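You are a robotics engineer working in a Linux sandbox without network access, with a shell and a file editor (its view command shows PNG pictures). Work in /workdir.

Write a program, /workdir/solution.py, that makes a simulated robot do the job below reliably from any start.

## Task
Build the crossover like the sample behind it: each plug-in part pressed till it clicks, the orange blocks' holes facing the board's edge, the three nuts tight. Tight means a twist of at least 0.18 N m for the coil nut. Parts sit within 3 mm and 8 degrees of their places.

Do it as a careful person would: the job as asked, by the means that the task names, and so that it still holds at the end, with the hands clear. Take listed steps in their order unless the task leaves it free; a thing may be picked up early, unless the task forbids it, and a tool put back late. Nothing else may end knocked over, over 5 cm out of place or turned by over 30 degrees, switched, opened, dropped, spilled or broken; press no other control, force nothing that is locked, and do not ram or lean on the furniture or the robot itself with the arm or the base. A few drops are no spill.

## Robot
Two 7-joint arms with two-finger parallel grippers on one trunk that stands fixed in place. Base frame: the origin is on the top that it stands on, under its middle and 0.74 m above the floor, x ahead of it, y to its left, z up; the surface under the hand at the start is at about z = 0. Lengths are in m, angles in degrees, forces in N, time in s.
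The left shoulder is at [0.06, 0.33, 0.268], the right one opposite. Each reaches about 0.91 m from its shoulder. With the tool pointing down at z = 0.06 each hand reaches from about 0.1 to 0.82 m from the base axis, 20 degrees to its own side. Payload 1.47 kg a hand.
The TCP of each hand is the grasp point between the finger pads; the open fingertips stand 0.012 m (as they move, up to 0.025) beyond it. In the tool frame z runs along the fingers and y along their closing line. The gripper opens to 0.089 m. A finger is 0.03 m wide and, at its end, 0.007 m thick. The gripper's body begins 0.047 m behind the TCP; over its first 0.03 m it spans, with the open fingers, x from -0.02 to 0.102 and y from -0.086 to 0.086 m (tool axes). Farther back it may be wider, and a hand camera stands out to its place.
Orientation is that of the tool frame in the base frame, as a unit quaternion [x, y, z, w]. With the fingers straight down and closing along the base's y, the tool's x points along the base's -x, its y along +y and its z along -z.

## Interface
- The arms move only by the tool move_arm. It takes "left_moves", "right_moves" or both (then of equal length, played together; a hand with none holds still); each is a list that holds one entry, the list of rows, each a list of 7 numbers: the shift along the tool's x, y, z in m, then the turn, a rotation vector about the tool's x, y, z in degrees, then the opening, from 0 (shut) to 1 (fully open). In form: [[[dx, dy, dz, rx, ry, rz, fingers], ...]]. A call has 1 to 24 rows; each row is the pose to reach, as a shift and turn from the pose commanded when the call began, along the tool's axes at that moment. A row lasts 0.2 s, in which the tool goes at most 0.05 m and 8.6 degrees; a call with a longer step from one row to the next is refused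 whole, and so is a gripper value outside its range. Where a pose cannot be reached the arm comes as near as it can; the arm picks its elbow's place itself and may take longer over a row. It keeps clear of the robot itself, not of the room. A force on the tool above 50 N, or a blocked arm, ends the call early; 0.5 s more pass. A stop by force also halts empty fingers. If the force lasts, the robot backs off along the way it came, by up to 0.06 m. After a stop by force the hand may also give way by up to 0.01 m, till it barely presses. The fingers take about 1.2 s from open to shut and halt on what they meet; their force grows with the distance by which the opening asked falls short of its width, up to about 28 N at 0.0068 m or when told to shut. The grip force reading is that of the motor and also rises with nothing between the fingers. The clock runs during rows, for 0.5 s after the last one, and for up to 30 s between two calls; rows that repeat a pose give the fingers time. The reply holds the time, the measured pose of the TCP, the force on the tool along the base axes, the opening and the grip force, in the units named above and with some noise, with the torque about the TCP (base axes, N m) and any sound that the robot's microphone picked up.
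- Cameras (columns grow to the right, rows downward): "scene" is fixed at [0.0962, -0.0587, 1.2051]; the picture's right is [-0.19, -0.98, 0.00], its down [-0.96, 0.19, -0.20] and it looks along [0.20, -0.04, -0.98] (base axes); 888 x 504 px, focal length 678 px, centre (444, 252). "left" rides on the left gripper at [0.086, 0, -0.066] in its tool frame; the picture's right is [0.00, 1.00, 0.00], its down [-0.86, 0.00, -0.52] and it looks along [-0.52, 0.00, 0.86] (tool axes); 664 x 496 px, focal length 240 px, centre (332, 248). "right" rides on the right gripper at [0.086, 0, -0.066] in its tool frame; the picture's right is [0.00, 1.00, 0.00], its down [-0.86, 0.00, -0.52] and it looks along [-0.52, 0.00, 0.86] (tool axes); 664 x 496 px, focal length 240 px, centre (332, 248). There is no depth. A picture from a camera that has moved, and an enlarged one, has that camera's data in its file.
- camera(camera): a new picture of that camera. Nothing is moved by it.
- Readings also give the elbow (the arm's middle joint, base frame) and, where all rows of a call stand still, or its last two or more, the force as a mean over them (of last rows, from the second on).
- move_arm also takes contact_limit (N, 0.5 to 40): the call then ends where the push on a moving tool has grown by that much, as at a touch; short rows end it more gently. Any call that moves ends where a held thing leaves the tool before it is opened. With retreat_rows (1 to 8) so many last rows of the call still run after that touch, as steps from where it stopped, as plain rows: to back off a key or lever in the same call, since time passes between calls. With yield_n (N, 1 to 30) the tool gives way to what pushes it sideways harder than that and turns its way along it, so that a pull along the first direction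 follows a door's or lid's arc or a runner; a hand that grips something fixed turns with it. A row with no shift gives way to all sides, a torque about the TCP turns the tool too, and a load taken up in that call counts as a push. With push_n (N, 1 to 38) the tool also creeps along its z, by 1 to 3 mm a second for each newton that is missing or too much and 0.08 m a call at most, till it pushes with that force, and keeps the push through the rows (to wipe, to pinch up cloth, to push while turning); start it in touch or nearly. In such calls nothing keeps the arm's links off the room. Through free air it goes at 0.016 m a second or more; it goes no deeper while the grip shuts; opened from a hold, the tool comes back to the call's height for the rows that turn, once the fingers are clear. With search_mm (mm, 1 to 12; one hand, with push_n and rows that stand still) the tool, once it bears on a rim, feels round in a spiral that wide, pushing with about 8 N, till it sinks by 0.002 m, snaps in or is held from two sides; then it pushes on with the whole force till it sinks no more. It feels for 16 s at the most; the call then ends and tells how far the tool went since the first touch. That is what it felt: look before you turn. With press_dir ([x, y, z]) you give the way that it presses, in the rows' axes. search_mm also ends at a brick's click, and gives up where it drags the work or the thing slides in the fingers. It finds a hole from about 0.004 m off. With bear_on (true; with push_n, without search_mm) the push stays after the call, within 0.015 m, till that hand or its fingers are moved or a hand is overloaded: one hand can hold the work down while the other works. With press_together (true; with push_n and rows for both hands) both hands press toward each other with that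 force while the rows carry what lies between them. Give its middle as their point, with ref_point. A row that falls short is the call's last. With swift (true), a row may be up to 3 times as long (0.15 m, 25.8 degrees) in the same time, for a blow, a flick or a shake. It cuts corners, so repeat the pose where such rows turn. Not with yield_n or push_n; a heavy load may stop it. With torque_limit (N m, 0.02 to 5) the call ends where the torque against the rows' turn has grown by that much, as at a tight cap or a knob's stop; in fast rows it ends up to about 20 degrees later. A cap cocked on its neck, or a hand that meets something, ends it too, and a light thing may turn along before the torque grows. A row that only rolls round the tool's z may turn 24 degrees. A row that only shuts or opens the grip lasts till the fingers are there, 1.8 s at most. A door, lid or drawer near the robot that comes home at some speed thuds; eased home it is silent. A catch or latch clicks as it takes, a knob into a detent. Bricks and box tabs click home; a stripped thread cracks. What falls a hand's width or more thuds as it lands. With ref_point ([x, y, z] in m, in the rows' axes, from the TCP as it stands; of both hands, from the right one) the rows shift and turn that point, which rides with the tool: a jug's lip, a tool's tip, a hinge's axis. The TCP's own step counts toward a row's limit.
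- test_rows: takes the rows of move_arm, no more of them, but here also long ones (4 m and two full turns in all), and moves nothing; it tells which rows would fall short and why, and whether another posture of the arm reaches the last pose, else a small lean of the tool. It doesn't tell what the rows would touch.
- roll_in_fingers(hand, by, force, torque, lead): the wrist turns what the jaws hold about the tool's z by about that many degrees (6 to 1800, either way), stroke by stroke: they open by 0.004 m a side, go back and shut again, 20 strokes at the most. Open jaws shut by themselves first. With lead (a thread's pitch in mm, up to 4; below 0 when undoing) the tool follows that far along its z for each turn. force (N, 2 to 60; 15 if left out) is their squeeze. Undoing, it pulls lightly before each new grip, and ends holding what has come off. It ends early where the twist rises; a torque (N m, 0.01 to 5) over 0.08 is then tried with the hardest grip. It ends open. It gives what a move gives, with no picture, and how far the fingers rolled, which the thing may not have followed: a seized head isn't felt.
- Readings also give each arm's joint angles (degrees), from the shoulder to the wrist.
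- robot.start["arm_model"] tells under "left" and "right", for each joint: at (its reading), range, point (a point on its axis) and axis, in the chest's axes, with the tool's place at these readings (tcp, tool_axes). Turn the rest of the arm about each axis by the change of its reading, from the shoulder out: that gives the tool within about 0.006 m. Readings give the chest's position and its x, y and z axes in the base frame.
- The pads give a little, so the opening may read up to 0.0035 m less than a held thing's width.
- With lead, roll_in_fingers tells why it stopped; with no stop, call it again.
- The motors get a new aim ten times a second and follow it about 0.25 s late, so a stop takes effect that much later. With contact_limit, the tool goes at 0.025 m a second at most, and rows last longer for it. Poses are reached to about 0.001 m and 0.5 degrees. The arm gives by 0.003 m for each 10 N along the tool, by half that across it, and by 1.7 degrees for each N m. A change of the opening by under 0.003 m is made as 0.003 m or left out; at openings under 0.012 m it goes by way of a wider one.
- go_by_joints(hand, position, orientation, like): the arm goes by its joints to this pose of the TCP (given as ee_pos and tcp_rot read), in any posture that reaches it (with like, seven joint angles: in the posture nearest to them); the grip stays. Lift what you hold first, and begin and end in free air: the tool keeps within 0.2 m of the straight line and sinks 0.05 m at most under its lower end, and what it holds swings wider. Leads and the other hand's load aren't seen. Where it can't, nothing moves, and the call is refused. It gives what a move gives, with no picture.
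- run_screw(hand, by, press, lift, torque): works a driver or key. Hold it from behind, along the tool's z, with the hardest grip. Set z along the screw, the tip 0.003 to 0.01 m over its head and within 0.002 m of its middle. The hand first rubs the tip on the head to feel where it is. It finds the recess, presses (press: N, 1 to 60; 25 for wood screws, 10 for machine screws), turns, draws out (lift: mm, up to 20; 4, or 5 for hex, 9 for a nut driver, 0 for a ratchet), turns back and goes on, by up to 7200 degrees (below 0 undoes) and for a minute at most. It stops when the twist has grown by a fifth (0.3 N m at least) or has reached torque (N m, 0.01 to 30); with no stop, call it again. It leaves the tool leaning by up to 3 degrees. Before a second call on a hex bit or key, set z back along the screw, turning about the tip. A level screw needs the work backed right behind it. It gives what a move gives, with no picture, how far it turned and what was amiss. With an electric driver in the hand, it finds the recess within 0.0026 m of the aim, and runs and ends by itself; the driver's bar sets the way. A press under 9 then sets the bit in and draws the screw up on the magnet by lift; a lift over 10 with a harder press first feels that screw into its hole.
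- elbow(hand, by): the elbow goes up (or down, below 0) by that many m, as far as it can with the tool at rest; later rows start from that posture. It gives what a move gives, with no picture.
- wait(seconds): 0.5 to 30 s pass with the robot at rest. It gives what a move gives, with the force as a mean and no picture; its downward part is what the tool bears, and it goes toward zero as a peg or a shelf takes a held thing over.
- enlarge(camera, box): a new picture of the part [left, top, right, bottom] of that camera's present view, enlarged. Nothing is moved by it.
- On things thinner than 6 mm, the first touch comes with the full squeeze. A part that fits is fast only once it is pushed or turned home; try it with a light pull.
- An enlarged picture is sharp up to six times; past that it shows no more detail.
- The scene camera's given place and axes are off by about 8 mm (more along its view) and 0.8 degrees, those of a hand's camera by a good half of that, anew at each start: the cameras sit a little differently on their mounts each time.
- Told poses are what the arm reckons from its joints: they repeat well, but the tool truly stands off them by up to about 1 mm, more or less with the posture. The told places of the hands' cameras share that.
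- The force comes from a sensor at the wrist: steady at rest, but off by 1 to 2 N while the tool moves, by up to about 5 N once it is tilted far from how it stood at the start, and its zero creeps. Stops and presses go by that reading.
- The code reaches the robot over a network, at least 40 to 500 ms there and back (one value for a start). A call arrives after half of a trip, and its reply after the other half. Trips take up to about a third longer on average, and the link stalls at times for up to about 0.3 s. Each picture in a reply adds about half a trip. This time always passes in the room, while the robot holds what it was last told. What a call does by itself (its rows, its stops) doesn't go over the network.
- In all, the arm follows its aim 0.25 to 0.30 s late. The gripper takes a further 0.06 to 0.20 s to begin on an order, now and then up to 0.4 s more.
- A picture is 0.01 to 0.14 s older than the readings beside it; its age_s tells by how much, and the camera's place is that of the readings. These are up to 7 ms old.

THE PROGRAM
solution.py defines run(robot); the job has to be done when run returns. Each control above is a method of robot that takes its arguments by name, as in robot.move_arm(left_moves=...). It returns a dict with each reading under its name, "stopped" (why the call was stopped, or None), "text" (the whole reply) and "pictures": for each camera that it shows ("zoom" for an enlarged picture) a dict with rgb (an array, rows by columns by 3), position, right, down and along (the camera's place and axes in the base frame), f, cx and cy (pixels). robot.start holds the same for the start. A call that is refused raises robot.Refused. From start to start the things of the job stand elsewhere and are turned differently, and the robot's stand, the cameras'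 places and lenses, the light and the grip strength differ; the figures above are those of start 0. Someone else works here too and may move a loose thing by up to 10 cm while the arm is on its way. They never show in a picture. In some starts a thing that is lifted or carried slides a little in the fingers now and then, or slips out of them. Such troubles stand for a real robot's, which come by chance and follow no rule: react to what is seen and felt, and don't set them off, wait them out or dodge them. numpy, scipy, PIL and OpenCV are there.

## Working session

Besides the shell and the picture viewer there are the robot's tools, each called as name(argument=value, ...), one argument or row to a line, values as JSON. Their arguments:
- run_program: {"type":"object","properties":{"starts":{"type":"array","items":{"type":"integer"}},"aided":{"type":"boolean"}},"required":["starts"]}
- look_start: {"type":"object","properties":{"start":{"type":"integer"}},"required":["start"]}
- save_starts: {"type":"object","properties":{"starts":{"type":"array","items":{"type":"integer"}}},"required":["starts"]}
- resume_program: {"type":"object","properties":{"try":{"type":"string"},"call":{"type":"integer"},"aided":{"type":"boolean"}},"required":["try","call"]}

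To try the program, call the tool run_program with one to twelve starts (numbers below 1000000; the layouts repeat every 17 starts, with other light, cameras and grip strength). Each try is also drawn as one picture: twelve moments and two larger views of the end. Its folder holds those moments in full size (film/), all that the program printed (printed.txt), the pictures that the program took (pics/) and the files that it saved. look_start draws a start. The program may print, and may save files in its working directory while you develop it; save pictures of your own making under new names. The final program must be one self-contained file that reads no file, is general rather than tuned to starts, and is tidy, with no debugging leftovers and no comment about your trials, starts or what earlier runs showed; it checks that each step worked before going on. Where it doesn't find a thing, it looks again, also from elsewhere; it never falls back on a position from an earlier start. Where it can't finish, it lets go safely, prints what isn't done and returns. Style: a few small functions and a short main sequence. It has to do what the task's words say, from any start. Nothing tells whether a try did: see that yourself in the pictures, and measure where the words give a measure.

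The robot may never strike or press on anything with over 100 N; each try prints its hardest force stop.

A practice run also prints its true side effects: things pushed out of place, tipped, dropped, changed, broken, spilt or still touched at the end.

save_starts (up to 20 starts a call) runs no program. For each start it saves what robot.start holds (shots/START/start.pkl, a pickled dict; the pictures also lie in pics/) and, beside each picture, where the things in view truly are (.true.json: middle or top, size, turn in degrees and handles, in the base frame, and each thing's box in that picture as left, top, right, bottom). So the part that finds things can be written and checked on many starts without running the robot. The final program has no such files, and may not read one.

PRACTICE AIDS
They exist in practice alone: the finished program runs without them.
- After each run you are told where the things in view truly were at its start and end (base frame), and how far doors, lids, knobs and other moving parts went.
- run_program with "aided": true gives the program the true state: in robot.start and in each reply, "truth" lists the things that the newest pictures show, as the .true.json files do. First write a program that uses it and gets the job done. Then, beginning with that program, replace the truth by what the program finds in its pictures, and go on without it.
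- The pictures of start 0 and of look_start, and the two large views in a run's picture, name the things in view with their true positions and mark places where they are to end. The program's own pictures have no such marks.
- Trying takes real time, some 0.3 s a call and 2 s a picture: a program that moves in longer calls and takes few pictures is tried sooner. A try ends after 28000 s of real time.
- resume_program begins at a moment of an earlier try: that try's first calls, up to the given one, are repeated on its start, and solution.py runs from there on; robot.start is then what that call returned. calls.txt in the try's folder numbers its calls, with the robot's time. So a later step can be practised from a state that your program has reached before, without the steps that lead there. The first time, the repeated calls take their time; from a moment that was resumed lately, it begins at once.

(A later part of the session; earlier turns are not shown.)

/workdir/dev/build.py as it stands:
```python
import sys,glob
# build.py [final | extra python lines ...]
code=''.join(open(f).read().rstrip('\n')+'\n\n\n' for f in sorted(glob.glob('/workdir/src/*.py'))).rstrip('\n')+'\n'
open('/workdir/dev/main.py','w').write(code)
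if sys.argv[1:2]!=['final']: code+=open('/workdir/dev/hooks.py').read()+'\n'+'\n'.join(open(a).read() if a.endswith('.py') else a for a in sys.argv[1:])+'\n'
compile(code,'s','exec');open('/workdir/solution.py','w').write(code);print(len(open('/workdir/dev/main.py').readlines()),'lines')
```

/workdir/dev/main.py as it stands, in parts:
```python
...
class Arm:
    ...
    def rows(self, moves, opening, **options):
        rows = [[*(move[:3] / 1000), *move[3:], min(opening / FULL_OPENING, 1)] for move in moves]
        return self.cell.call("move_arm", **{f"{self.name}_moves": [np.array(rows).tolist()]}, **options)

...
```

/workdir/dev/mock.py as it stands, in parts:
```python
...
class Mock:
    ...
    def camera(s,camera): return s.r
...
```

```bash
cd /workdir/runs; python - <<'E'
import re
for r in ('053_start536',):
    L=[l.split() for l in open(r+'/calls.txt')]
    print(set(len(l) for l in L))
    t0=0
    out=[]
    for l in L[:420]:
        t=float(l[1]); out.append(f"{l[0]}:{l[3][:4]}{t-t0:.1f}"); t0=t
    print(' '.join(out))
E
ls 053_start536/pics | wc -l; ls 053_start536/film
```

```text
{4}
1:move1.1 2:move1.6 3:go_b4.2 4:go_b1.4 5:wait1.3 6:came0.2 7:go_b2.2 8:wait1.2 9:came0.3 10:go_b3.5 11:wait1.2 12:came0.3 13:go_b3.5 14:wait1.2 15:came0.3 16:go_b2.7 17:wait1.3 18:came0.2 19:go_b4.4 20:go_b1.2 21:go_b1.3 22:go_b3.8 23:wait1.2 24:came0.2 25:go_b2.2 26:wait1.3 27:came0.2 28:go_b3.2 29:wait1.3 30:came0.3 31:go_b8.1 32:wait1.2 33:came0.2 34:go_b5.4 35:wait1.3 36:came0.2 37:go_b3.0 38:wait1.2 39:came0.2 40:go_b4.4 41:wait1.2 42:came0.2 43:go_b3.0 44:go_b3.7 45:wait1.2 46:came0.3 47:go_b2.5 48:wait1.2 49:came0.3 50:go_b7.0 51:wait1.2 52:came0.3 53:go_b2.7 54:wait1.2 55:came0.3 56:go_b4.7 57:wait1.3 58:came0.2 59:go_b2.9 60:wait1.3 61:came0.3 62:go_b4.0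 63:wait1.2 64:came0.3 65:go_b2.6 66:wait1.2 67:came0.2 68:go_b2.9 69:wait1.2 70:came0.3 71:go_b2.9 72:wait1.2 73:came0.2 74:wait1.8 75:enla0.5 76:move3.5 77:go_b1.8 78:wait1.3 79:enla0.2 80:move3.5 81:move1.8 82:move1.4 83:go_b2.3 84:go_b2.5 85:move4.2 86:move1.6 87:move1.3 88:go_b2.0 89:wait1.3 90:came0.2 91:wait1.7 92:enla0.3 93:move2.1 94:go_b2.4 95:go_b1.1 96:go_b1.6 97:go_b1.2 98:go_b1.3 99:wait1.2 100:enla0.3 101:move3.6 102:move1.7 103:move1.4 104:go_b1.3 105:go_b1.3 106:go_b1.6 107:go_b1.1 108:go_b1.3 109:go_b2.3 110:move3.4 111:move1.5 112:move1.5 113:go_b2.0 114:wait1.2 115:came0.2 116:wait1.9 117:enla0.3 118:go_b4.2 119:move2.0 120:go_b2.4 121:go_b1.7 122:go_b1.4 123:go_b1.3 124:wait1.2 125:enla0.3 126:move3.6 127:move1.8 128:move1.4 129:go_b1.5 130:go_b1.3 131:go_b1.7 132:go_b1.1 133:go_b1.0 134:go_b1.2 135:go_b1.7 136:go_b2.0 137:move3.5 138:move1.5 139:move1.4 140:go_b2.1 141:wait1.2 142:came0.3 143:wait2.0 144:enla0.3 145:move3.9 146:go_b1.9 147:wait1.2 148:enla0.3 149:move3.5 150:move1.8 151:move1.4 152:go_b2.8 153:move3.4 154:move1.5 155:move1.4 156:go_b3.7 157:wait1.3 158:came0.2 159:wait1.9 160:enla0.3 161:move3.1 162:go_b1.5 163:go_b1.5 164:wait1.2 165:enla0.2 166:move3.6 167:move1.7 168:move1.4 169:go_b1.5 170:go_b2.2 171:go_b2.0 172:move3.4 173:move1.6 174:move1.4 175:go_b2.4 176:wait1.2 177:came0.3 178:wait2.0 179:enla0.3 180:move3.1 181:go_b1.9 182:wait1.3 183:enla0.2 184:move3.6 185:move1.5 186:wait1.3 187:enla0.2 188:move1.6 189:go_b1.7 190:go_b1.9 191:wait1.2 192:came0.3 193:wait1.5 194:enla0.3 195:move3.0 196:wait1.3 197:came0.2 198:move1.2 199:move2.3 200:move2.9 201:move3.6 202:move1.3 203:move1.2 204:go_b2.6 205:wait1.2 206:came0.3 207:wait2.1 208:enla0.2 209:move4.6 210:go_b5.3 211:wait1.2 212:enla0.3 213:move3.5 214:move1.8 215:move1.3 216:go_b5.1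 217:move3.4 218:move1.6 219:move1.4 220:go_b2.1 221:wait1.2 222:came0.3 223:wait1.9 224:enla0.2 225:move3.1 226:go_b2.4 227:go_b1.4 228:go_b1.2 229:go_b1.5 230:go_b1.3 231:go_b1.3 232:wait1.2 233:enla0.3 234:move3.6 235:move1.7 236:move1.4 237:go_b1.7 238:go_b1.6 239:go_b1.8 240:go_b1.3 241:go_b1.3 242:go_b1.2 243:go_b1.0 244:go_b2.0 245:move3.4 246:move1.6 247:move1.4 248:go_b1.7 249:wait1.2 250:came0.3 251:wait1.6 252:enla0.2 253:move2.1 254:go_b1.2 255:wait1.3 256:enla0.2 257:move3.6 258:move1.5 259:wait1.3 260:enla0.3 261:move1.5 262:go_b2.3 263:wait1.2 264:came0.3 265:wait1.4 266:enla0.3 267:move3.8 268:wait1.2 269:came0.3 270:move1.2 271:move1.9 272:move2.5 273:move1.4 274:move1.2 275:go_b2.6 276:go_b2.5 277:go_b1.8 278:wait1.2 279:came0.3 280:wait1.6 281:enla0.2 282:move2.5 283:go_b1.8 284:wait1.3 285:enla0.2 286:move3.5 287:move2.6 288:move1.4 289:go_b2.3 290:go_b2.7 291:move3.4 292:move1.6 293:move1.4 294:go_b2.0 295:wait1.3 296:came0.2 297:wait1.7 298:enla0.2 299:move1.8 300:go_b3.5 301:go_b1.6 302:go_b1.3 303:go_b2.2 304:go_b1.6 305:go_b1.3 306:go_b1.3 307:wait1.2 308:enla0.2 309:move3.6 310:move1.8 311:move1.5 312:go_b1.4 313:go_b1.4 314:go_b1.9 315:go_b2.8 316:move3.5 317:move1.6 318:move1.3 319:go_b2.5 320:wait1.2 321:came0.3 322:wait1.7 323:enla0.2 324:move2.2 325:go_b1.8 326:wait1.3 327:enla0.2 328:move3.6 329:move1.7 330:wait1.3 331:enla0.2 332:move1.5 333:go_b2.2 334:wait1.3 335:came0.2 336:wait1.4 337:enla0.3 338:move3.1 339:wait1.2 340:came0.3 341:move1.1 342:move2.3 343:move2.3 344:move1.4 345:move1.2 346:go_b2.8 347:go_b1.9 348:go_b1.9 349:wait1.3 350:came0.2 351:wait1.8 352:enla0.3 353:move3.6 354:go_b1.9 355:wait1.3 356:enla0.2 357:move3.5 358:move1.8 359:wait1.2 360:enla0.3 361:move1.7 362:go_b2.7 363:wait1.2 364:came0.2 365:wait1.5 366:enla0.3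 367:move3.1 368:wait1.2 369:came0.3 370:move1.2 371:move1.6 372:move5.8 373:move1.2 374:move2.4 375:move1.1 376:go_b3.7 377:go_b2.7 378:wait1.2 379:came0.2 380:wait2.0 381:enla0.2 382:move3.9 383:go_b2.0 384:wait1.2 385:enla0.2 386:move3.6 387:move1.8 388:wait1.2 389:enla0.3 390:move1.5 391:go_b2.3 392:wait1.2 393:came0.2 394:go_b2.5 395:move3.3 396:move1.6 397:move1.4 398:go_b3.1 399:wait1.2 400:came0.2 401:go_b3.6 402:wait1.3 403:came0.2 404:wait1.9 405:enla0.3 406:move4.2 407:go_b2.9 408:wait1.2 409:enla0.2 410:move3.9 411:move1.8 412:move1.4 413:go_b2.6 414:move3.4 415:move1.6 416:move1.4 417:go_b2.0 418:wait1.2 419:came0.2 420:wait1.9
452
00_0s.png
01_56s.png
02_106s.png
03_219s.png
04_341s.png
05_529s.png
06_730s.png
07_902s.png
08_1112s.png
09_1522s.png
10_1876s.png
11_2290s.png
```

View /workdir/runs/053_start536/film.png

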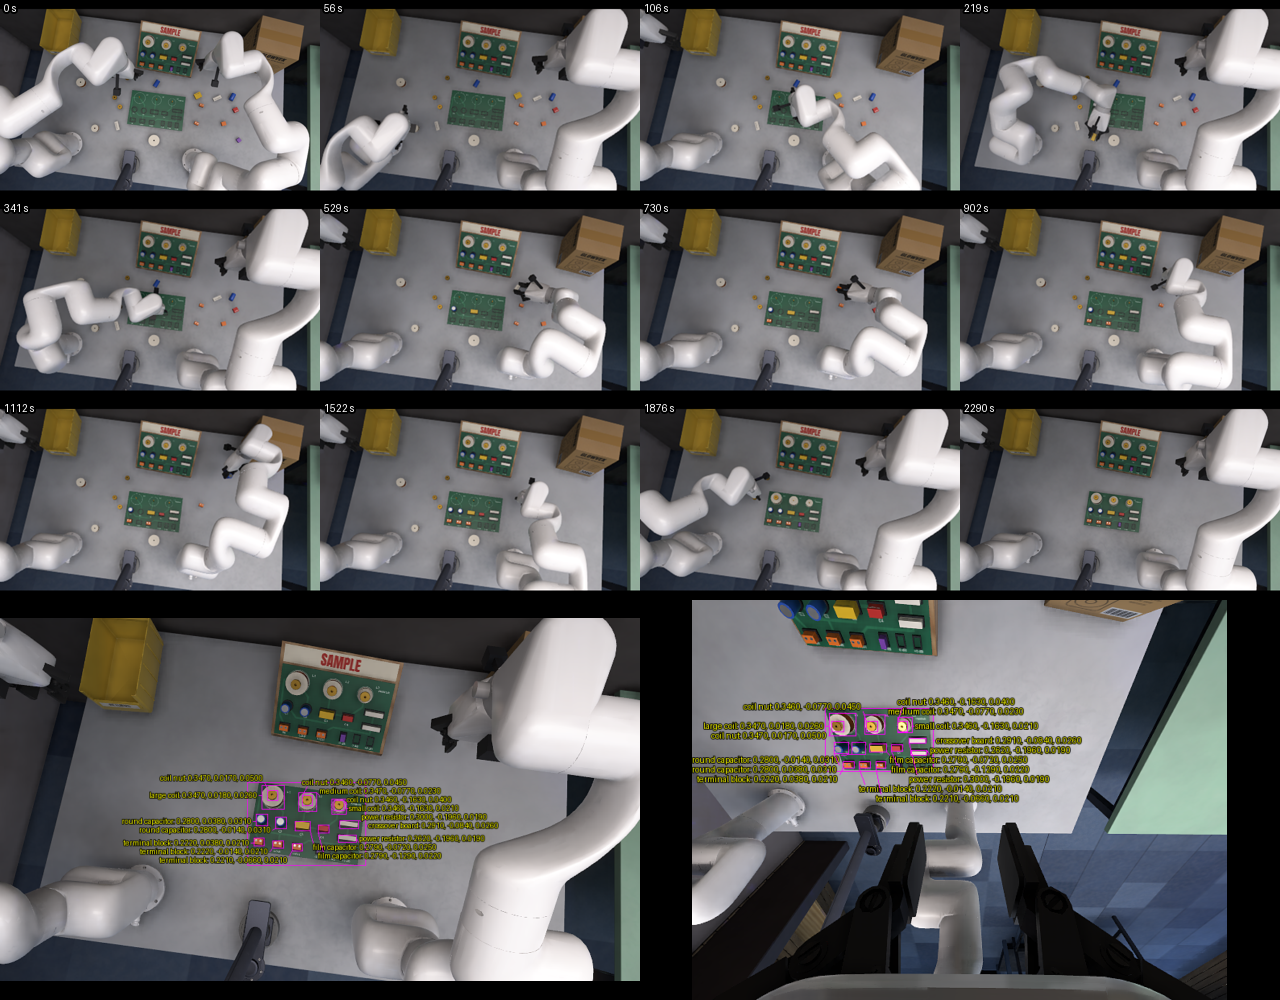

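```bash
cd /workdir/runs; python - <<'E'
import glob
r='053_start536'
L=[l.split() for l in open(r+'/calls.txt')]
n=0
for l in L:
    if l[3] in('camera','enlarge'):
        n+=1
        if 345<int(l[0])<405: print(l[0],l[1],l[3],n,glob.glob(f'{r}/pics/{n:03d}_*.png'))
E
```

```text
350 587.9 camera 70 ['053_start536/pics/070_right.png']
352 590.0 enlarge 71 []
356 597.0 enlarge 72 []
360 603.8 enlarge 73 []
364 609.6 camera 74 ['053_start536/pics/074_right.png']
366 611.4 enlarge 75 []
369 616.0 camera 76 []
379 637.1 camera 77 ['053_start536/pics/077_right.png']
381 639.3 enlarge 78 []
385 646.6 enlarge 79 []
389 653.5 enlarge 80 []
393 658.7 camera 81 ['053_start536/pics/081_right.png']
400 672.0 camera 82 []
403 677.1 camera 83 []
```

```bash
cd /workdir/runs; ls 053_start536/pics | grep png | sed -n 70,95p | tr '\n' ' '
```

```text
1221_left.png 124_zoom.png 141_right.png 143_zoom.png 152_zoom.png 171_left.png 174_zoom.png 178_zoom.png 190_left.png 192_zoom.png 197_zoom.png 211_left.png 213_zoom.png 217_zoom.png 222_zoom.png 227_left.png 229_zoom.png 232_left.png 242_left.png 244_zoom.png 249_zoom.png 260_left.png 262_zoom.png 271_zoom.png 290_left.png 292_zoom.png 
```

```bash
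cd /workdir/runs; ls 053_start536/pics | grep png | awk -F_ '$1>335 && $1<410' | sort -n | tr '\n' ' '; cat ../dev/tile.py
```

```text
339_right.png 341_zoom.png 351_zoom.png 365_right.png 367_zoom.png 371_zoom.png 376_zoom.png 380_right.png 382_zoom.png 385_right.png 395_left.png 398_zoom.png 402_zoom.png 406_zoom.png import sys,cv2,numpy as np
# usage: tile.py out cols scale files...
out,cols,scale=sys.argv[1],int(sys.argv[2]),float(sys.argv[3])
ims=[]
for f in sys.argv[4:]:
    a=cv2.imread(f); a=cv2.resize(a,(int(664*scale),int(496*scale)) if a.shape[1]!=888 else (int(664*scale),int(664*scale*504/888)),interpolation=cv2.INTER_AREA)
    b=np.zeros((int(496*scale),int(664*scale),3),np.uint8); b[:a.shape[0],:a.shape[1]]=a
    cv2.putText(b,f.split('/')[-1][:-4],(3,14),0,0.45,(0,255,255),1); ims.append(b)
while len(ims)%cols: ims.append(ims[0]*0)
cv2.imwrite(out,np.vstack([np.hstack(ims[i:i+cols]) for i in range(0,len(ims),cols)]))
```

```bash
cd /workdir/runs; cat > ../dev/picmap.py <<'E'
import glob,sys
def picmap(r):
    L=[l.split() for l in open(r+'/calls.txt')]
    P=sorted([f for f in glob.glob(r+'/pics/*.png') if int(f.split('/')[-1].split('_')[0])>0],key=lambda f:int(f.split('/')[-1].split('_')[0]))
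    C=[l for l in L if l[3] in('camera','enlarge')]
    assert len(P)==len(C),(len(P),len(C))
    return [(int(c[0]),float(c[1]),p) for c,p in zip(C,P)]
if __name__=='__main__':
    print(' '.join(p for c,t,p in picmap(sys.argv[1]) if int(sys.argv[2])<=c<=int(sys.argv[3])))
E
F=$(python ../dev/picmap.py 053_start536 349 404); echo $F; python ../dev/tile.py ../view/a.png 4 0.6 $F
```

```text
053_start536/pics/395_left.png 053_start536/pics/398_zoom.png 053_start536/pics/402_zoom.png 053_start536/pics/406_zoom.png 053_start536/pics/410_left.png 053_start536/pics/412_zoom.png 053_start536/pics/415_left.png 053_start536/pics/426_right.png 053_start536/pics/428_zoom.png 053_start536/pics/432_zoom.png 053_start536/pics/436_zoom.png 053_start536/pics/441_right.png 053_start536/pics/448_right.png 053_start536/pics/451_right.png
```

View /workdir/view/a.png

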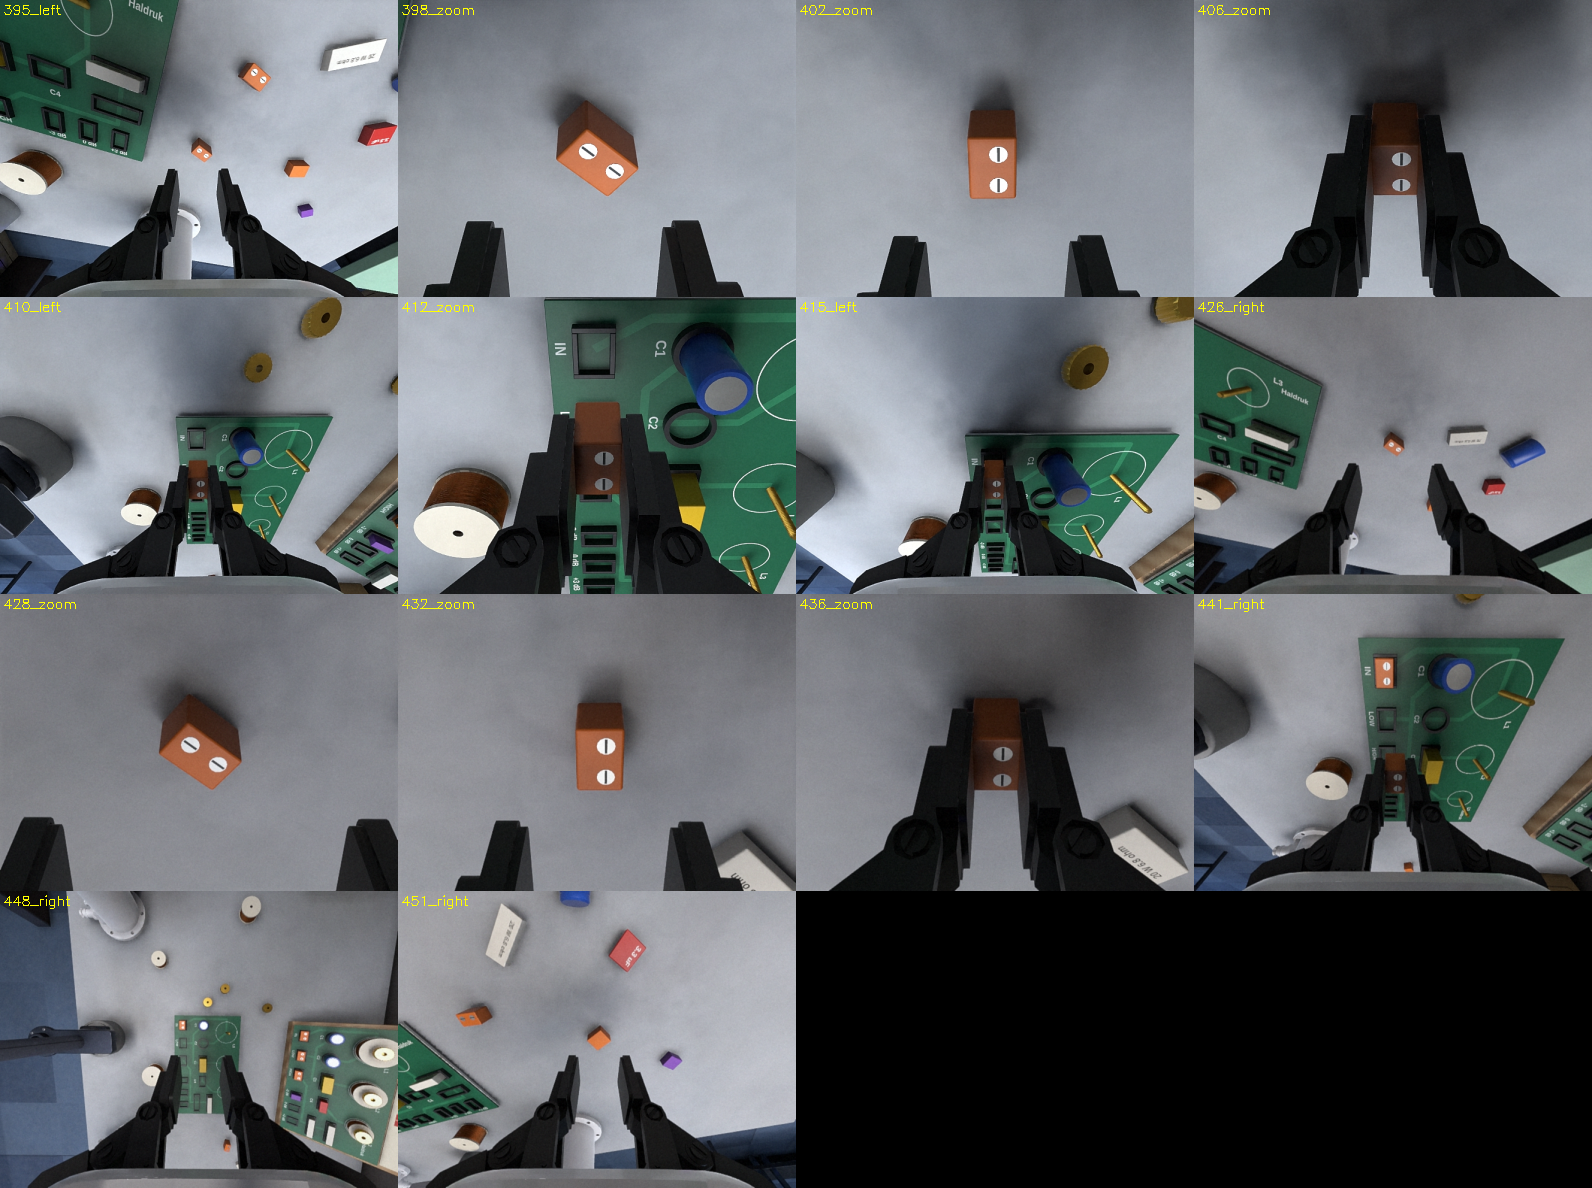

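```bash
cd /workdir; cat dev/hooks.py; ls runs/052_start517; grep -c search runs/0{33,45,52}_start*/log.txt | grep -v ':0' | tr '\n' ' '
```

```text
# ================= dev hooks
import time as _time, pickle as _pickle, traceback as _tb, sys as _sys
np.set_printoptions(precision=1, suppress=True, linewidth=200)
_LOG = open('log.txt', 'a'); _T0 = _time.time(); _S = dict(n=0, clock=0, truth=[], cell=None, hand='left', pics=[])
def log(*a): print(f"[{_S['n']} {_S['clock']:.0f}s {_time.time()-_T0:.0f}r]", *a, file=_LOG, flush=True)
def _call(self, control, **k):
    _S['cell'] = self
    try: r = _oldcall(self, control, **k)
    except Trouble:
        _S['n'] += 1; log('SLIP', control, [(a.tool[:3, 3].round(), a.opening) for a in self.arms if a is self.active], self.reading['stopped']); raise
    except Exception as e:
        log('REFUSED', control, str(e)[:150], {a: np.round(b, 2).tolist() for a, b in k.items() if a in ('like', 'position')}); raise
    _S['n'] += 1; _S['clock'] = r.get('clock', _S['clock'])
    if r.get('truth'): _S['truth'] = r['truth']
    extra = [l[:170] for l in r['text'].split('\n') if l and not l.startswith(('left_', 'right_', 'chest', 'clock', 'stops so far')) and 'joints allow' not in l] if control not in ('camera', 'enlarge') else []
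    h = k.get('hand') or ('left' if 'left_moves' in k else 'right' if 'right_moves' in k else None)
    if control == 'go_by_joints':
        dev = np.array(r[h + '_joint angles']) - k['like']
        if abs(dev).max() > 25: extra.append(f'DEVIATES {np.round(k["like"])} {dev.round()}')
    if 'push_n' in k and not extra: extra=['pushn']
    if extra and h: log('   .', control, h, k.get('contact_limit', k.get('by', 'SEARCH' if 'search_mm' in k else '')), np.array(r[h + '_ee_pos']) * 1e3, 'F', r[h + '_contact_force'], 'w%.1f' % (1e3 * r[h + '_grip_width']), 'j7 %.0f' % r[h + '_joint angles'][6], [e.replace('the force on the tool changed by as much as was asked; the commanded pose now lies on the row\'s line, as far along as the tool got', 'touch') for e in extra])
    return r
_oldcall = Cell.call; Cell.call = _call
_oldinit = Trouble.__init__
def _tinit(self, *a): _oldinit(self, *a); log('TROUBLE', *a)
Trouble.__init__ = _tinit
def _true(p):
    T = [t for t in _S['truth'] if norm(np.array(t['centre']) * 1e3 - p) < 25 and 'board' not in t['name']]
    return [(t['name'][:9], np.array(t['centre']) * 1e3 - p, t['yaw'], t['tilt']) for t in T]
def _desc(pose): return f"{pose[:3,3]} x{bearing(pose[1,0],pose[0,0]):.1f} top{np.round(pose[:3,2],1)}"
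def _wrap(name, after=None, before=None):
    f = globals()[name]
    def g(*a, **k):
        if before: before(*a, **k)
        t = _time.process_time(); r = f(*a, **k); _S['dt'] = _time.process_time() - t
        if after: after(r, *a, **k)
        return r
    globals()[name] = g
_wrap('calibrate', lambda r, arm, s: log('calibrate', arm.name, len(s), six_of(arm.mount), None if r is None else _desc(r)))
def _dump(c, name):
    _pickle.dump(dict(floor=c.floor, seen=c.seen, sample=c.sample, board=c.board, walls=c.walls, parts=[(p.kind.name, p.pose, p.distance, p.tries) for p in c.parts], seats=[(s.filled, s.done, s.tries) for s in c.seats],
        slot=[s for s, _ in c.sample_sightings], arms=[(a.mount, a.white) for a in c.arms], reading={k: v for k, v in c.reading.items() if k != 'pictures'}, active=c.active.name, model=c.robot.start['arm_model'],
        lens={k: dict(v, rgb=v['rgb'][:, :, :0]) for k, v in c.robot.start['pictures'].items()}), open(name, 'wb'))
_wrap('survey', lambda r, c: log('survey', len(c.parts), ' '.join(sorted(f"{p.kind.name[:3]}({p.pose[0, 3]:.0f},{p.pose[1, 3]:.0f})" for p in c.parts)), [s[0] for s, _ in c.sample_sightings], 'walls', c.walls))
_wrap('advance', None, lambda c, s: (_dump(c, f"s{_S['n']:04d}.pkl"), log('== fill', s.kind.name, s.pose[:2, 3], 'try', s.tries)))
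_wrap('inspect', lambda r, c, p: log('inspected', _desc(p.pose), 'flips', p.kind.flips_needed(p.pose), _true(p.pose[:3, 3])))
_wrap('likely_poses', lambda r, *a: log('  likely', np.round(sorted([e for e, p in r])[::-1][:4], 1)))
_ont = next_transfer
def _nt(c, p, seat):
    t0 = _time.process_time(); r = _ont(c, p, seat)
    if r is None: log('plan none %.1fs' % (_time.process_time() - t0)); return r
    t = p.pose @ r.pick.hold
    log('plan %.1fs' % (_time.process_time() - t0), r.pick.arm.name, 'FIT' if r.seat else 'FLIP' if r.pick.flip else 'SHIFT', 'tilt %.0f' % np.degrees(np.arccos(min(1, -t[2, 2]))), 'w %.0f/%.0f' % (r.pick.width, r.pick.opening), 'to', r.target[:2, 3], 'q', r.pick.joints.round(), r.joints.round()); return r
next_transfer = _nt
def _mh(r, c, pick, held, way): log('  held', r[:3,3], 'd', r[:3,3] - held[:3,3], 'yaw %.1f' % six_of(inv(held) @ r)[5], 'score %.2f' % _S['score'], 'w %.1f' % pick.arm.opening, _true((pick.arm.tool @ r)[:3, 3]))
_wrap('measure_held', _mh)
_wrap('fit_edges', lambda r, *a: _S.update(score=r[1]))
_wrap('locate_seat', lambda r, *a: log('  seat', r is not None and _desc(r), 'score %.2f' % _S['score']))
_wrap('enter', lambda r, c, t, h: log('  entered', (t.pick.arm.tool @ r[0])[:3, 3] - r[1][:3, 3]))
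_wrap('drag_clear', lambda r, c, p: log('  DRAGGED', r, p.pose[:3, 3]))
_wrap('pull_clear', lambda r, c, p: log('  PULLED', r, p.pose[:3, 3]))
_wrap('find_fallen', lambda r, c, k: log('  FALLEN', k.name, r if r is None else np.round(np.hstack(cv2.minAreaRect(np.float32(r))), 1), [(np.array(t['centre']) * 1e3, t['yaw'], t['tilt']) for t in _S['truth'] if r is not None and norm(np.array(t['centre'][:2]) * 1e3 - r.mean(0)) < 20]))
_wrap('rescue', lambda r, c, k, o: log('  RESCUED', c.doubts))
_wrap('tighten', lambda r, *a: log('  tightened', r))
_wrap('fit', lambda r, c, p, t: log('  FITTED', t.seat.kind.name, t.seat.done))
def _draw(view, pts, name, crop=None):
    a = np.ascontiguousarray(np.uint8(255 * (view.raw[..., ::-1] / 255) ** .7))
    for p in view.pixels(pts):
        if abs(p).max() < 5000: cv2.circle(a, tuple(np.int32(p * 16)), 12, (0, 0, 255), -1, cv2.LINE_AA, 4)
    cv2.imwrite(f"o{_S['n']:04d}_{name}.jpg", a)
def _fp(r, view, kind, pose, reaches=None, *a):
    if reaches: 
        _draw(view, carry(r[0], part_outline(kind)((inv(r[0]) @ view.pose)[:3, 3])[:, 0]), 'held' if a else 'hover')
        _pickle.dump((view.raw, view.focal, view.centre, view.told, view.arm.mount, view.arm.white, view.arm.tool, view.arm.opening, kind.name, pose, r), open(f"d{_S['n']:04d}.pkl", 'wb'))
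_wrap('fit_part', _fp)
_ofb = Cell.fit_board
def _fb(self, view, reaches):
    r = _ofb(self, view, reaches); p = self.board if r is None else r
    _draw(view, carry(p, board_outline((inv(p) @ view.pose)[:3, 3])[:, 0]), 'board'); return r
Cell.fit_board = _fb
_run = run
def run(robot):
    try: _run(robot)
    except BaseException:
        log(_tb.format_exc()); print(_tb.format_exc()[-300:])
    c = _S['cell']; log('END', [(s.kind.name, s.filled, s.tries) for s in c.seats if not s.done])
calls.txt
d0077.pkl
d0096.pkl
d0116.pkl
d0120.pkl
d0126.pkl
d0159.pkl
d0180.pkl
d0200.pkl
d0204.pkl
d0210.pkl
d0228.pkl
d0232.pkl
d0238.pkl
d0259.pkl
d0278.pkl
d0282.pkl
d0288.pkl
d0315.pkl
d0334.pkl
d0355.pkl
d0359.pkl
d0365.pkl
d0385.pkl
d0404.pkl
d0424.pkl
d0428.pkl
d0434.pkl
d0457.pkl
d0477.pkl
d0481.pkl
d0487.pkl
d0515.pkl
d0539.pkl
d0543.pkl
d0549.pkl
d0570.pkl
d0590.pkl
d0594.pkl
d0600.pkl
d0623.pkl
d0641.pkl
d0660.pkl
d0664.pkl
d0670.pkl
d0687.pkl
d0703.pkl
d0720.pkl
d0724.pkl
d0730.pkl
d0746.pkl
d0750.pkl
d0757.pkl
d0773.pkl
d0781.pkl
d0797.pkl
d0801.pkl
d0807.pkl
d0828.pkl
d0846.pkl
d0867.pkl
d0871.pkl
d0877.pkl
d0897.pkl
d0901.pkl
d0907.pkl
d0954.pkl
d0958.pkl
d0964.pkl
d1011.pkl
d1015.pkl
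d1021.pkl
film
film.png
log.txt
o0077_hover.jpg
o0096_hover.jpg
o0116_hover.jpg
o0120_held.jpg
o0124_board.jpg
o0126_held.jpg
o0129_board.jpg
o0159_hover.jpg
o0180_hover.jpg
o0200_hover.jpg
o0204_held.jpg
o0208_board.jpg
o0210_held.jpg
o0213_board.jpg
o0228_hover.jpg
o0232_held.jpg
o0236_board.jpg
o0238_held.jpg
o0241_board.jpg
o0259_hover.jpg
o0278_hover.jpg
o0282_held.jpg
o0286_board.jpg
o0288_held.jpg
o0291_board.jpg
o0315_hover.jpg
o0334_hover.jpg
o0355_hover.jpg
o0359_held.jpg
o0363_board.jpg
o0365_held.jpg
o0368_board.jpg
o0385_hover.jpg
o0404_hover.jpg
o0424_hover.jpg
o0428_held.jpg
o0432_board.jpg
o0434_held.jpg
o0437_board.jpg
o0457_hover.jpg
o0477_hover.jpg
o0481_held.jpg
o0485_board.jpg
o0487_held.jpg
o0490_board.jpg
o0515_hover.jpg
o0539_hover.jpg
o0543_held.jpg
o0547_board.jpg
o0549_held.jpg
o0552_board.jpg
o0570_hover.jpg
o0590_hover.jpg
o0594_held.jpg
o0598_board.jpg
o0600_held.jpg
o0603_board.jpg
o0623_hover.jpg
o0641_hover.jpg
o0660_hover.jpg
o0664_held.jpg
o0668_board.jpg
o0670_held.jpg
o0673_board.jpg
o0687_hover.jpg
o0703_hover.jpg
o0720_hover.jpg
o0724_held.jpg
o0728_board.jpg
o0730_held.jpg
o0733_board.jpg
o0746_hover.jpg
o0750_held.jpg
o0755_board.jpg
o0757_held.jpg
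o0760_board.jpg
o0773_hover.jpg
o0779_board.jpg
o0781_held.jpg
o0784_board.jpg
o0797_hover.jpg
o0801_held.jpg
o0805_board.jpg
o0807_held.jpg
o0810_board.jpg
o0828_hover.jpg
o0846_hover.jpg
o0867_hover.jpg
o0871_held.jpg
o0875_board.jpg
o0877_held.jpg
o0880_board.jpg
o0897_hover.jpg
o0901_held.jpg
o0905_board.jpg
o0907_held.jpg
o0910_board.jpg
o0954_hover.jpg
o0958_held.jpg
o0962_board.jpg
o0964_held.jpg
o0967_board.jpg
o1011_hover.jpg
o1015_held.jpg
o1019_board.jpg
o1021_held.jpg
o1024_board.jpg
pics
printed.txt
s0068.pkl
s0084.pkl
s0107.pkl
s0136.pkl
s0146.pkl
s0168.pkl
s0191.pkl
s0218.pkl
s0248.pkl
s0269.pkl
s0298.pkl
s0305.pkl
s0322.pkl
s0345.pkl
s0373.pkl
s0392.pkl
s0415.pkl
s0444.pkl
s0468.pkl
s0501.pkl
s0530.pkl
s0557.pkl
s0581.pkl
s0614.pkl
s0630.pkl
s0651.pkl
s0678.pkl
s0691.pkl
s0711.pkl
s0737.pkl
s0764.pkl
s0788.pkl
s0815.pkl
s0835.pkl
s0858.pkl
s0887.pkl
s0945.pkl
s1002.pkl
solution.py
```

```bash
cd /workdir; grep -l SEARCH runs/0{24,27,29,31,33,36,37,45,52}_start*/log.txt 2>/dev/null | wc -l; for f in $(grep -l SEARCH runs/0{33,45,52}_start*/log.txt); do echo "## $f"; grep -B1 -A3 SEARCH $f | cut -c1-290 | sed 's/move_arm//' ; done | head -90
```

```text
57
## runs/033_start44/log.txt
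[220 350s 323r]    .  left 8 [284.5 146.3  50.2] F [0.1, 0.1, -0.4] w48.0 j7 -133 ['stopped in row 5 (left hand): touch']
[221 358s 330r]    .  left SEARCH [283.7 147.5  47.2] F [-0.1, 0.4, 1.4] w48.0 j7 -134 ['the left tool went since the first touch: [-0.001, 0.0015, 0.0006]', 'stopped in row 3 (left hand): it sank and bears again, or is held from two sides; the commanded pose is now the measured on
[222 359s 331r]    .  left 8 [283.8 147.2  46.9] F [0.6, 0.2, 1.4] w48.0 j7 -132 ['stopped in row 3 (left hand): touch']
[222 359s 331r]   entered [-0.   0.1  0.9]
[223 362s 334r]    .  left 22 [284.1 146.9  45.2] F [1.6, -1.5, -0.5] w48.0 j7 -132 ['heard: snap', 'stopped in row 9 (left hand): touch']
--
[318 506s 439r]    .  left 8 [385.6 -25.2  50.5] F [0.1, -0.1, 0.4] w15.9 j7 137 ['stopped in row 5 (left hand): touch']
[319 524s 455r]    .  left SEARCH [386.1 -25.3  50. ] F [3.7, 9.2, 9.2] w15.9 j7 138 ['the left tool went since the first touch: [0.0002, 0.0001, -0.0005]']
[320 525s 457r]    .  left 8 [386.1 -25.3  50. ] F [1.1, 0.1, 3.3] w15.9 j7 138 ['stopped in row 3 (left hand): touch']
[321 542s 471r]    .  left SEARCH [386.2 -23.8  45.4] F [-10.3, -2.4, 10.8] w15.9 j7 141 ['the left tool went since the first touch: [0.0, 0.0015, -0.0046]']
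[322 543s 472r]    .  left 8 [386.1 -24.   45.5] F [0.3, -0.2, 3.4] w16.4 j7 140 ['stopped in row 2 (left hand): touch']
[322 543s 472r]   entered [-0.1 -0.1  0.8]
[323 546s 475r]    .  left 22 [386.1 -24.1  45.7] F [0.0, 0.1, 3.9] w16.4 j7 140 ['stopped in row 10 (left hand): touch']
--
[378 624s 532r]    .  right 8 [333.2 -82.2  48.7] F [1.7, -2.3, 0.9] w24.8 j7 46 ['stopped in row 5 (right hand): touch']
[379 631s 539r]    .  right SEARCH [333.9 -83.   45.3] F [0.5, 0.1, -0.3] w24.8 j7 43 ['the right tool went since the first touch: [0.0009, -0.0007, -0.0033]', 'stopped in row 3 (right hand): it sank and bears again, or is held from two sides; the commanded pose is now the measured
[380 633s 540r]    .  right 8 [333.9 -82.6  45.1] F [0.3, -0.1, 0.5] w24.8 j7 45 ['stopped in row 3 (right hand): touch']
[380 633s 540r]   entered [0.1 0.3 2. ]
[381 635s 542r]    .  right 22 [333.5 -82.7  43.9] F [0.6, 0.6, -2.4] w24.8 j7 45 ['heard: snap', 'stopped in row 9 (right hand): touch']
--
[620 985s 823r]    .  right 8 [367.7  86.5  49.5] F [0.9, 0.2, 0.7] w13.2 j7 43 ['stopped in row 5 (right hand): touch']
[621 1001s 838r]    .  right SEARCH [367.3  86.4  43.3] F [0.3, 0.6, 3.2] w12.8 j7 45 ['the right tool went since the first touch: [-0.0008, -0.0008, -0.0062]', 'stopped in row 3 (right hand): it sank and bears again, or is held from two sides; the commanded pose is now the measure
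[622 1002s 839r]   entered [0.2 0.2 0. ]
[623 1004s 842r]    .  right 22 [367.7  86.6  43.1] F [0.5, 0.7, 3.4] w12.8 j7 44 ['stopped in row 10 (right hand): touch']
[624 1007s 844r]    .  right 25 [367.7  86.6  43.1] F [0.8, 0.8, 3.3] w12.8 j7 44 ['stopped in row 11 (right hand): touch']
--
[678 1088s 917r]    .  right 8 [367.6  86.   49.4] F [0.8, 0.2, 1.1] w12.8 j7 43 ['stopped in row 6 (right hand): touch']
[679 1095s 926r]    .  right SEARCH [367.1  86.7  43.5] F [0.9, 0.5, 1.4] w12.8 j7 45 ['the right tool went since the first touch: [-0.0007, 0.0003, -0.0058]', 'stopped in row 3 (right hand): it sank and bears again, or is held from two sides; the commanded pose is now the measured
[680 1096s 927r]   entered [0.3 0.1 0.3]
[681 1098s 930r]    .  right 22 [367.4  86.3  43.4] F [0.1, -0.8, 1.5] w12.8 j7 43 ['stopped in row 9 (right hand): touch']
[682 1101s 932r]    .  right 25 [367.6  86.4  43.4] F [0.2, -0.8, 1.4] w12.8 j7 43 ['stopped in row 9 (right hand): touch']
--
[717 1151s 979r]    .  right 8 [312.8  83.6  49. ] F [0.5, -0.5, 0.8] w14.0 j7 142 ['stopped in row 5 (right hand): touch']
[718 1160s 990r]    .  right SEARCH [312.7  82.5  45.1] F [0.6, 0.7, 1.1] w14.0 j7 139 ['the right tool went since the first touch: [-0.0001, -0.0011, -0.0036]', 'stopped in row 3 (right hand): it sank and bears again, or is held from two sides; the commanded pose is now the measur
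[719 1162s 992r]    .  right 8 [312.7  82.8  45. ] F [0.5, 0.0, 1.3] w14.0 j7 141 ['stopped in row 3 (right hand): touch']
[719 1162s 992r]   entered [-0.   0.   1.6]
[720 1165s 995r]    .  right 22 [312.4  82.9  44.1] F [0.3, 0.1, 1.0] w14.0 j7 141 ['heard: snap', 'stopped in row 11 (right hand): touch']
--
[968 1644s 1474r]    .  left 8 [253.3  21.3  76. ] F [-0.1, 1.0, -0.8] w25.6 j7 10 ['stopped in row 5 (left hand): touch']
[969 1661s 1503r]    .  left SEARCH [253.   22.4  72.1] F [0.7, -2.4, 0.5] w25.2 j7 9 ['the left tool went since the first touch: [-0.0005, 0.001, -0.0008]']
[970 1662s 1505r]    .  left 8 [253.1  22.3  72.5] F [0.9, -2.2, -0.6] w25.2 j7 9 ['stopped in row 3 (left hand): touch']
[970 1662s 1505r]   entered [ 0.1 -0.1  4.9]
[973 1673s 1518r]    . roll_in_fingers left 150 [256.7  20.3  71.7] F [0.6, 1.0, -0.3] w38.4 j7 -140 ['fingers rolled: 150.0', 'strokes: 2']
## runs/033_start51/log.txt
[135 222s 221r]    .  right 8 [ 240.7 -109.3   47.2] F [0.4, -0.2, -0.5] w38.1 j7 50 ['stopped in row 5 (right hand): touch']
[136 228s 227r]    .  right SEARCH [ 240.8 -109.6   43.8] F [-0.1, -0.1, 0.2] w38.1 j7 51 ['the right tool went since the first touch: [-0.0003, -0.0002, 0.0003]', 'stopped in row 3 (right hand): it sank and bears again, or is held from two sides; the commanded pose is now the meas
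[137 230s 228r]    .  right 8 [ 240.9 -109.3   43.8] F [-0.6, -0.3, 1.0] w38.1 j7 50 ['stopped in row 3 (right hand): touch']
[137 230s 228r]   entered [0.1 0.3 1.9]
[138 232s 230r]    .  right 22 [ 240.7 -109.4   42.6] F [1.0, 0.1, -2.7] w38.1 j7 50 ['heard: snap', 'stopped in row 8 (right hand): touch']
--
[243 413s 360r]    .  right 8 [ 183.2 -104.    48.4] F [-0.2, 0.5, 0.3] w16.0 j7 -59 ['stopped in row 5 (right hand): touch']
[244 419s 365r]    .  right SEARCH [ 182.3 -103.8   45. ] F [0.8, -0.1, 1.2] w16.0 j7 -58 ['the right tool went since the first touch: [-0.0012, -0.0003, 0.0003]', 'stopped in row 3 (right hand): it sank and bears again, or is held from two sides; the commanded pose is now the meas
[245 420s 366r]    .  right 8 [ 182.8 -103.7   45. ] F [0.1, -0.3, 1.7] w16.0 j7 -57 ['stopped in row 3 (right hand): touch']
[245 420s 366r]   entered [ 0.2 -0.1  1.9]
[246 422s 368r]    .  right 22 [ 183.  -103.9   43.8] F [0.6, 0.9, 0.6] w16.0 j7 -58 ['heard: snap', 'stopped in row 7 (right hand): touch']
--
[527 860s 712r]    .  right 8 [240.  -49.6  49.2] F [0.1, 0.4, 0.5] w25.0 j7 67 ['stopped in row 5 (right hand): touch']
[528 870s 720r]    .  right SEARCH [239.3 -51.7  44.8] F [0.4, 0.4, 1.6] w25.0 j7 68 ['the right tool went since the first touch: [-0.0007, -0.0025, -0.0045]', 'stopped in row 3 (right hand): it sank and bears again, or is held from two sides; the commanded pose is now the measured
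[529 871s 721r]    .  right 8 [239.6 -51.3  44.8] F [0.3, 0.0, 1.7] w25.0 j7 67 ['stopped in row 3 (right hand): touch']
[529 871s 721r]   entered [0.2 0.4 2.3]
[530 874s 723r]    .  right 22 [240.  -51.6  43.5] F [0.8, 0.6, 0.6] w25.0 j7 67 ['heard: snap', 'stopped in row 9 (right hand): touch']
--
[674 1097s 891r]    .  right 8 [ 191.6 -163.9   54. ] F [0.5, 0.7, 0.7] w13.1 j7 24 ['stopped in row 5 (right hand): touch']
[675 1115s 911r]    .  right SEARCH [ 191.5 -164.9   47.6] F [1.8, 0.6, 3.4] w13.1 j7 22 ['the right tool went since the first touch: [-0.0003, -0.0009, -0.0062]']
[676 1116s 913r]    .  right 8 [ 191.4 -164.6   47.8] F [2.9, 1.2, 0.7] w13.1 j7 22 ['stopped in row 2 (right hand): touch']
[676 1116s 913r]   entered [0.  0.2 0.3]
[677 1118s 915r]    .  right 22 [ 191.5 -164.7   47.7] F [3.0, 1.3, 1.1] w13.1 j7 22 ['stopped in row 8 (right hand): touch']
--
[732 1199s 989r]    .  right 8 [ 186.1 -158.3   52.7] F [0.5, 0.4, 0.7] w20.8 j7 -16 ['stopped in row 4 (right hand): touch']
[733 1205s 996r]    .  right SEARCH [ 186.4 -158.5   52.6] F [0.5, 0.5, 0.6] w20.8 j7 -17 ['the right tool went since the first touch: [0.0003, -0.0002, 0.0]', 'stopped in row 3 (right hand): it sank and bears again, or is held from two sides; the commanded pose is now the measured
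[734 1206s 998r]    .  right 8 [ 186.3 -158.3   52.6] F [0.5, 0.3, 0.0] w20.8 j7 -17 ['stopped in row 3 (right hand): touch']
[735 1211s 1003r]    .  right SEARCH [ 185.  -158.5   53. ] F [1.4, -0.2, 0.8] w20.8 j7 -16 ['the right tool went since the first touch: [-0.0012, -0.0004, 0.0001]', 'stopped in row 3 (right hand): it sank and bears again, or is held from two sides; the commanded pose is now the me
[736 1212s 1005r]    .  right 8 [ 185.4 -158.    52.9] F [0.6, 0.2, 1.0] w20.8 j7 -16 ['stopped in row 3 (right hand): touch']
[737 1214s 1006r] TROUBLE the level link does not go into its place
[742 1223s 1013r] == fill terminal block [-70. -70.] try 1
--
[766 1256s 1044r]    .  right 8 [182.3 -52.8  48.4] F [0.4, 0.3, -0.2] w16.0 j7 -24 ['stopped in row 5 (right hand): touch']
[767 1265s 1054r]    .  right SEARCH [181.4 -52.9  44.6] F [1.1, 0.2, 0.8] w16.0 j7 -23 ['the right tool went since the first touch: [-0.0012, -0.0005, -0.0037]', 'stopped in row 3 (right hand): it sank and bears again, or is held from two sides; the commanded pose is now the measu
[768 1266s 1056r]    .  right 8 [181.7 -52.8  44.5] F [0.8, 0.4, 1.3] w16.0 j7 -24 ['stopped in row 3 (right hand): touch']
[768 1266s 1056r]   entered [ 0.1 -0.1  1. ]
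[769 1269s 1058r]    .  right 22 [181.9 -53.   43.4] F [0.7, 0.6, 0.4] w16.0 j7 -24 ['heard: snap', 'stopped in row 9 (right hand): touch']
--
[795 1304s 1090r]    .  right 8 [ 185.9 -157.7   52.7] F [0.7, 0.5, 0.8] w20.8 j7 156 ['stopped in row 4 (right hand): touch']
[796 1313s 1102r]    .  right SEARCH [ 186.1 -157.8   49.1] F [0.0, 0.5, 1.8] w20.8 j7 156 ['the right tool went since the first touch: [0.0003, -0.0004, -0.0037]', 'stopped in row 3 (right hand): it sank and bears again, or is held from two sides; the commanded pose is now the mea
[797 1314s 1103r]    .  right 8 [ 185.8 -157.9   49.1] F [0.5, 0.3, 1.5] w20.8 j7 157 ['stopped in row 3 (right hand): touch']
[797 1314s 1103r]   entered [ 0.1 -0.   1.5]
[798 1316s 1106r]    .  right 22 [ 185.7 -157.6   47.7] F [0.1, 0.2, 1.0] w20.8 j7 157 ['heard: snap', 'stopped in row 7 (right hand): touch']
--
[970 1592s 1338r]    .  left 8 [180.9   4.9  54.6] F [0.9, 0.7, 0.2] w16.0 j7 78 ['stopped in row 4 (left hand): touch']
```

```bash
cd /workdir; cat > solution.py <<'E'
def run(robot):
    print(robot.start['text'][:1500])
    for t in robot.start.get('truth') or []:
        if 'board' in t['name']: print(t['centre'], t['yaw'], t['tilt'])
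    r = robot.camera(camera='scene')
    for t in r.get('truth') or []:
        if 'board' in t['name']: print(t['centre'], t['yaw'], t['tilt'])
E
```

```text
(no output)
```

resume_program(
  try="053_start536",
  call=372,
  aided=true,
)

```text
start 536: the program ran to its end; ended at 625 s after 1 calls; force stops 1, the hardest at 50 N; side effects: xo terminal is still touched; picture: runs/054_start536/film.png
truly, at the start (base frame, m): crossover board middle [0.3, -0.1, 0.026], turned -90.0 degrees; large coil middle [0.136, -0.107, 0.016], turned 165.0 degrees; medium coil middle [0.397, 0.337, 0.014], turned -66.0 degrees; small coil middle [0.159, 0.214, 0.011], turned 161.0 degrees; coil nut middle [0.339, 0.139, 0.009], turned -18.0 degrees; coil nut middle [0.291, 0.102, 0.009], turned 73.0 degrees; coil nut middle [0.46, 0.088, 0.009], turned 10.0 degrees; round capacitor middle [0.428, -0.507, 0.013], turned 157.0 degrees; round capacitor middle [0.448, -0.078, 0.013], turned -24.0 degrees; film capacitor middle [0.411, -0.316, 0.009], turned 123.0 degrees; film capacitor middle [0.359, -0.531, 0.007], turned -57.0 degrees; power resistor middle [0.411, -0.424, 0.006], turned -58.0 degrees; power resistor middle [0.188, 0.101, 0.006], turned -156.0 degrees; terminal block middle [0.256, -0.323, 0.011], turned -110.0 degrees; terminal block middle [0.358, -0.341, 0.011], turned -102.0 degrees; terminal block middle [0.274, -0.47, 0.008], turned -69.0 degrees
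truly, at the end (base frame, m): crossover board middle [0.293, -0.085, 0.026], turned -90.0 degrees; large coil middle [0.136, -0.107, 0.016], turned 165.0 degrees; medium coil middle [0.397, 0.337, 0.014], turned -66.0 degrees; small coil middle [0.159, 0.214, 0.011], turned 161.0 degrees; coil nut middle [0.339, 0.139, 0.009], turned -18.0 degrees; coil nut middle [0.291, 0.102, 0.009], turned 73.0 degrees; coil nut middle [0.46, 0.088, 0.009], turned 10.0 degrees; round capacitor middle [0.428, -0.507, 0.013], turned 157.0 degrees; round capacitor middle [0.282, 0.037, 0.031], turned -105.0 degrees; film capacitor middle [0.281, -0.073, 0.026], turned -90.0 degrees; film capacitor middle [0.359, -0.531, 0.007], turned -57.0 degrees; power resistor middle [0.411, -0.424, 0.006], turned -58.0 degrees; power resistor middle [0.302, -0.197, 0.019], turned -90.0 degrees; terminal block middle [0.224, 0.037, 0.021], turned -91.0 degrees; terminal block middle [0.358, -0.341, 0.011], turned -102.0 degrees; terminal block middle [0.274, -0.47, 0.008], turned -69.0 degrees
clock: 624.6
left_ee_pos: [0.2244, 0.0338, 0.0413]
left_tcp_rot: [0.711, 0.703, 0.01, -0.016]
left_contact_force: [-0.4, 0.9, -3.9]
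left_mean force: [-1.8, 2.9, 7.11]
left_torque: [-0.08, -0.14, -0.09]
left_grip_width: 0.016
left_gripper_force: 28.0
left_joint angles: [-16.5, -3.6, 78.9, 153.9, 6.0, 29.1, 146.4]
left_elbow: [0.0672, 0.278, 0.5609]
right_ee_pos: [0.3741, -0.33, 0.5564]
right_tcp_rot: [1.0, 0.002, -0.001, 0.002]
right_contact_force: [0.4, 0.5, -0.3]
right_mean force: [0.15, 0.44, -0.09]
right_torque: [-0.08, 0.06, 0.0]
right_grip_width: 0.0547
right_gripper_force: 0.2
right_joint angles: [-1.0, -14.0, 0.9, 74.0, 0.0, 120.1, -0.4]
right_elbow: [0.0402, -0.3291, 0.5651]
left joints allow a turn about the tool's z of: [320.0, -70.0]
the left tool went since the first touch: [-0.0062, 0.0128, -0.0083]
chest position: [-0.0001, 0.0001, 0.2681]
chest axes: [[1.0, 0.0, -0.0001], [0.0, 1.0, 0.0], [0.0001, 0.0, 1.0]]
heard: snap
stops so far: 1, the hardest at 50 N
stopped in row 3 (left hand): the force on the tool passed its limit at 50 N (the readings are from after the stop); the commanded pose is now the measured one
[0.293, -0.086, 0.026] -90.0 0
[0.293, -0.086, 0.026] -90.0 0
```

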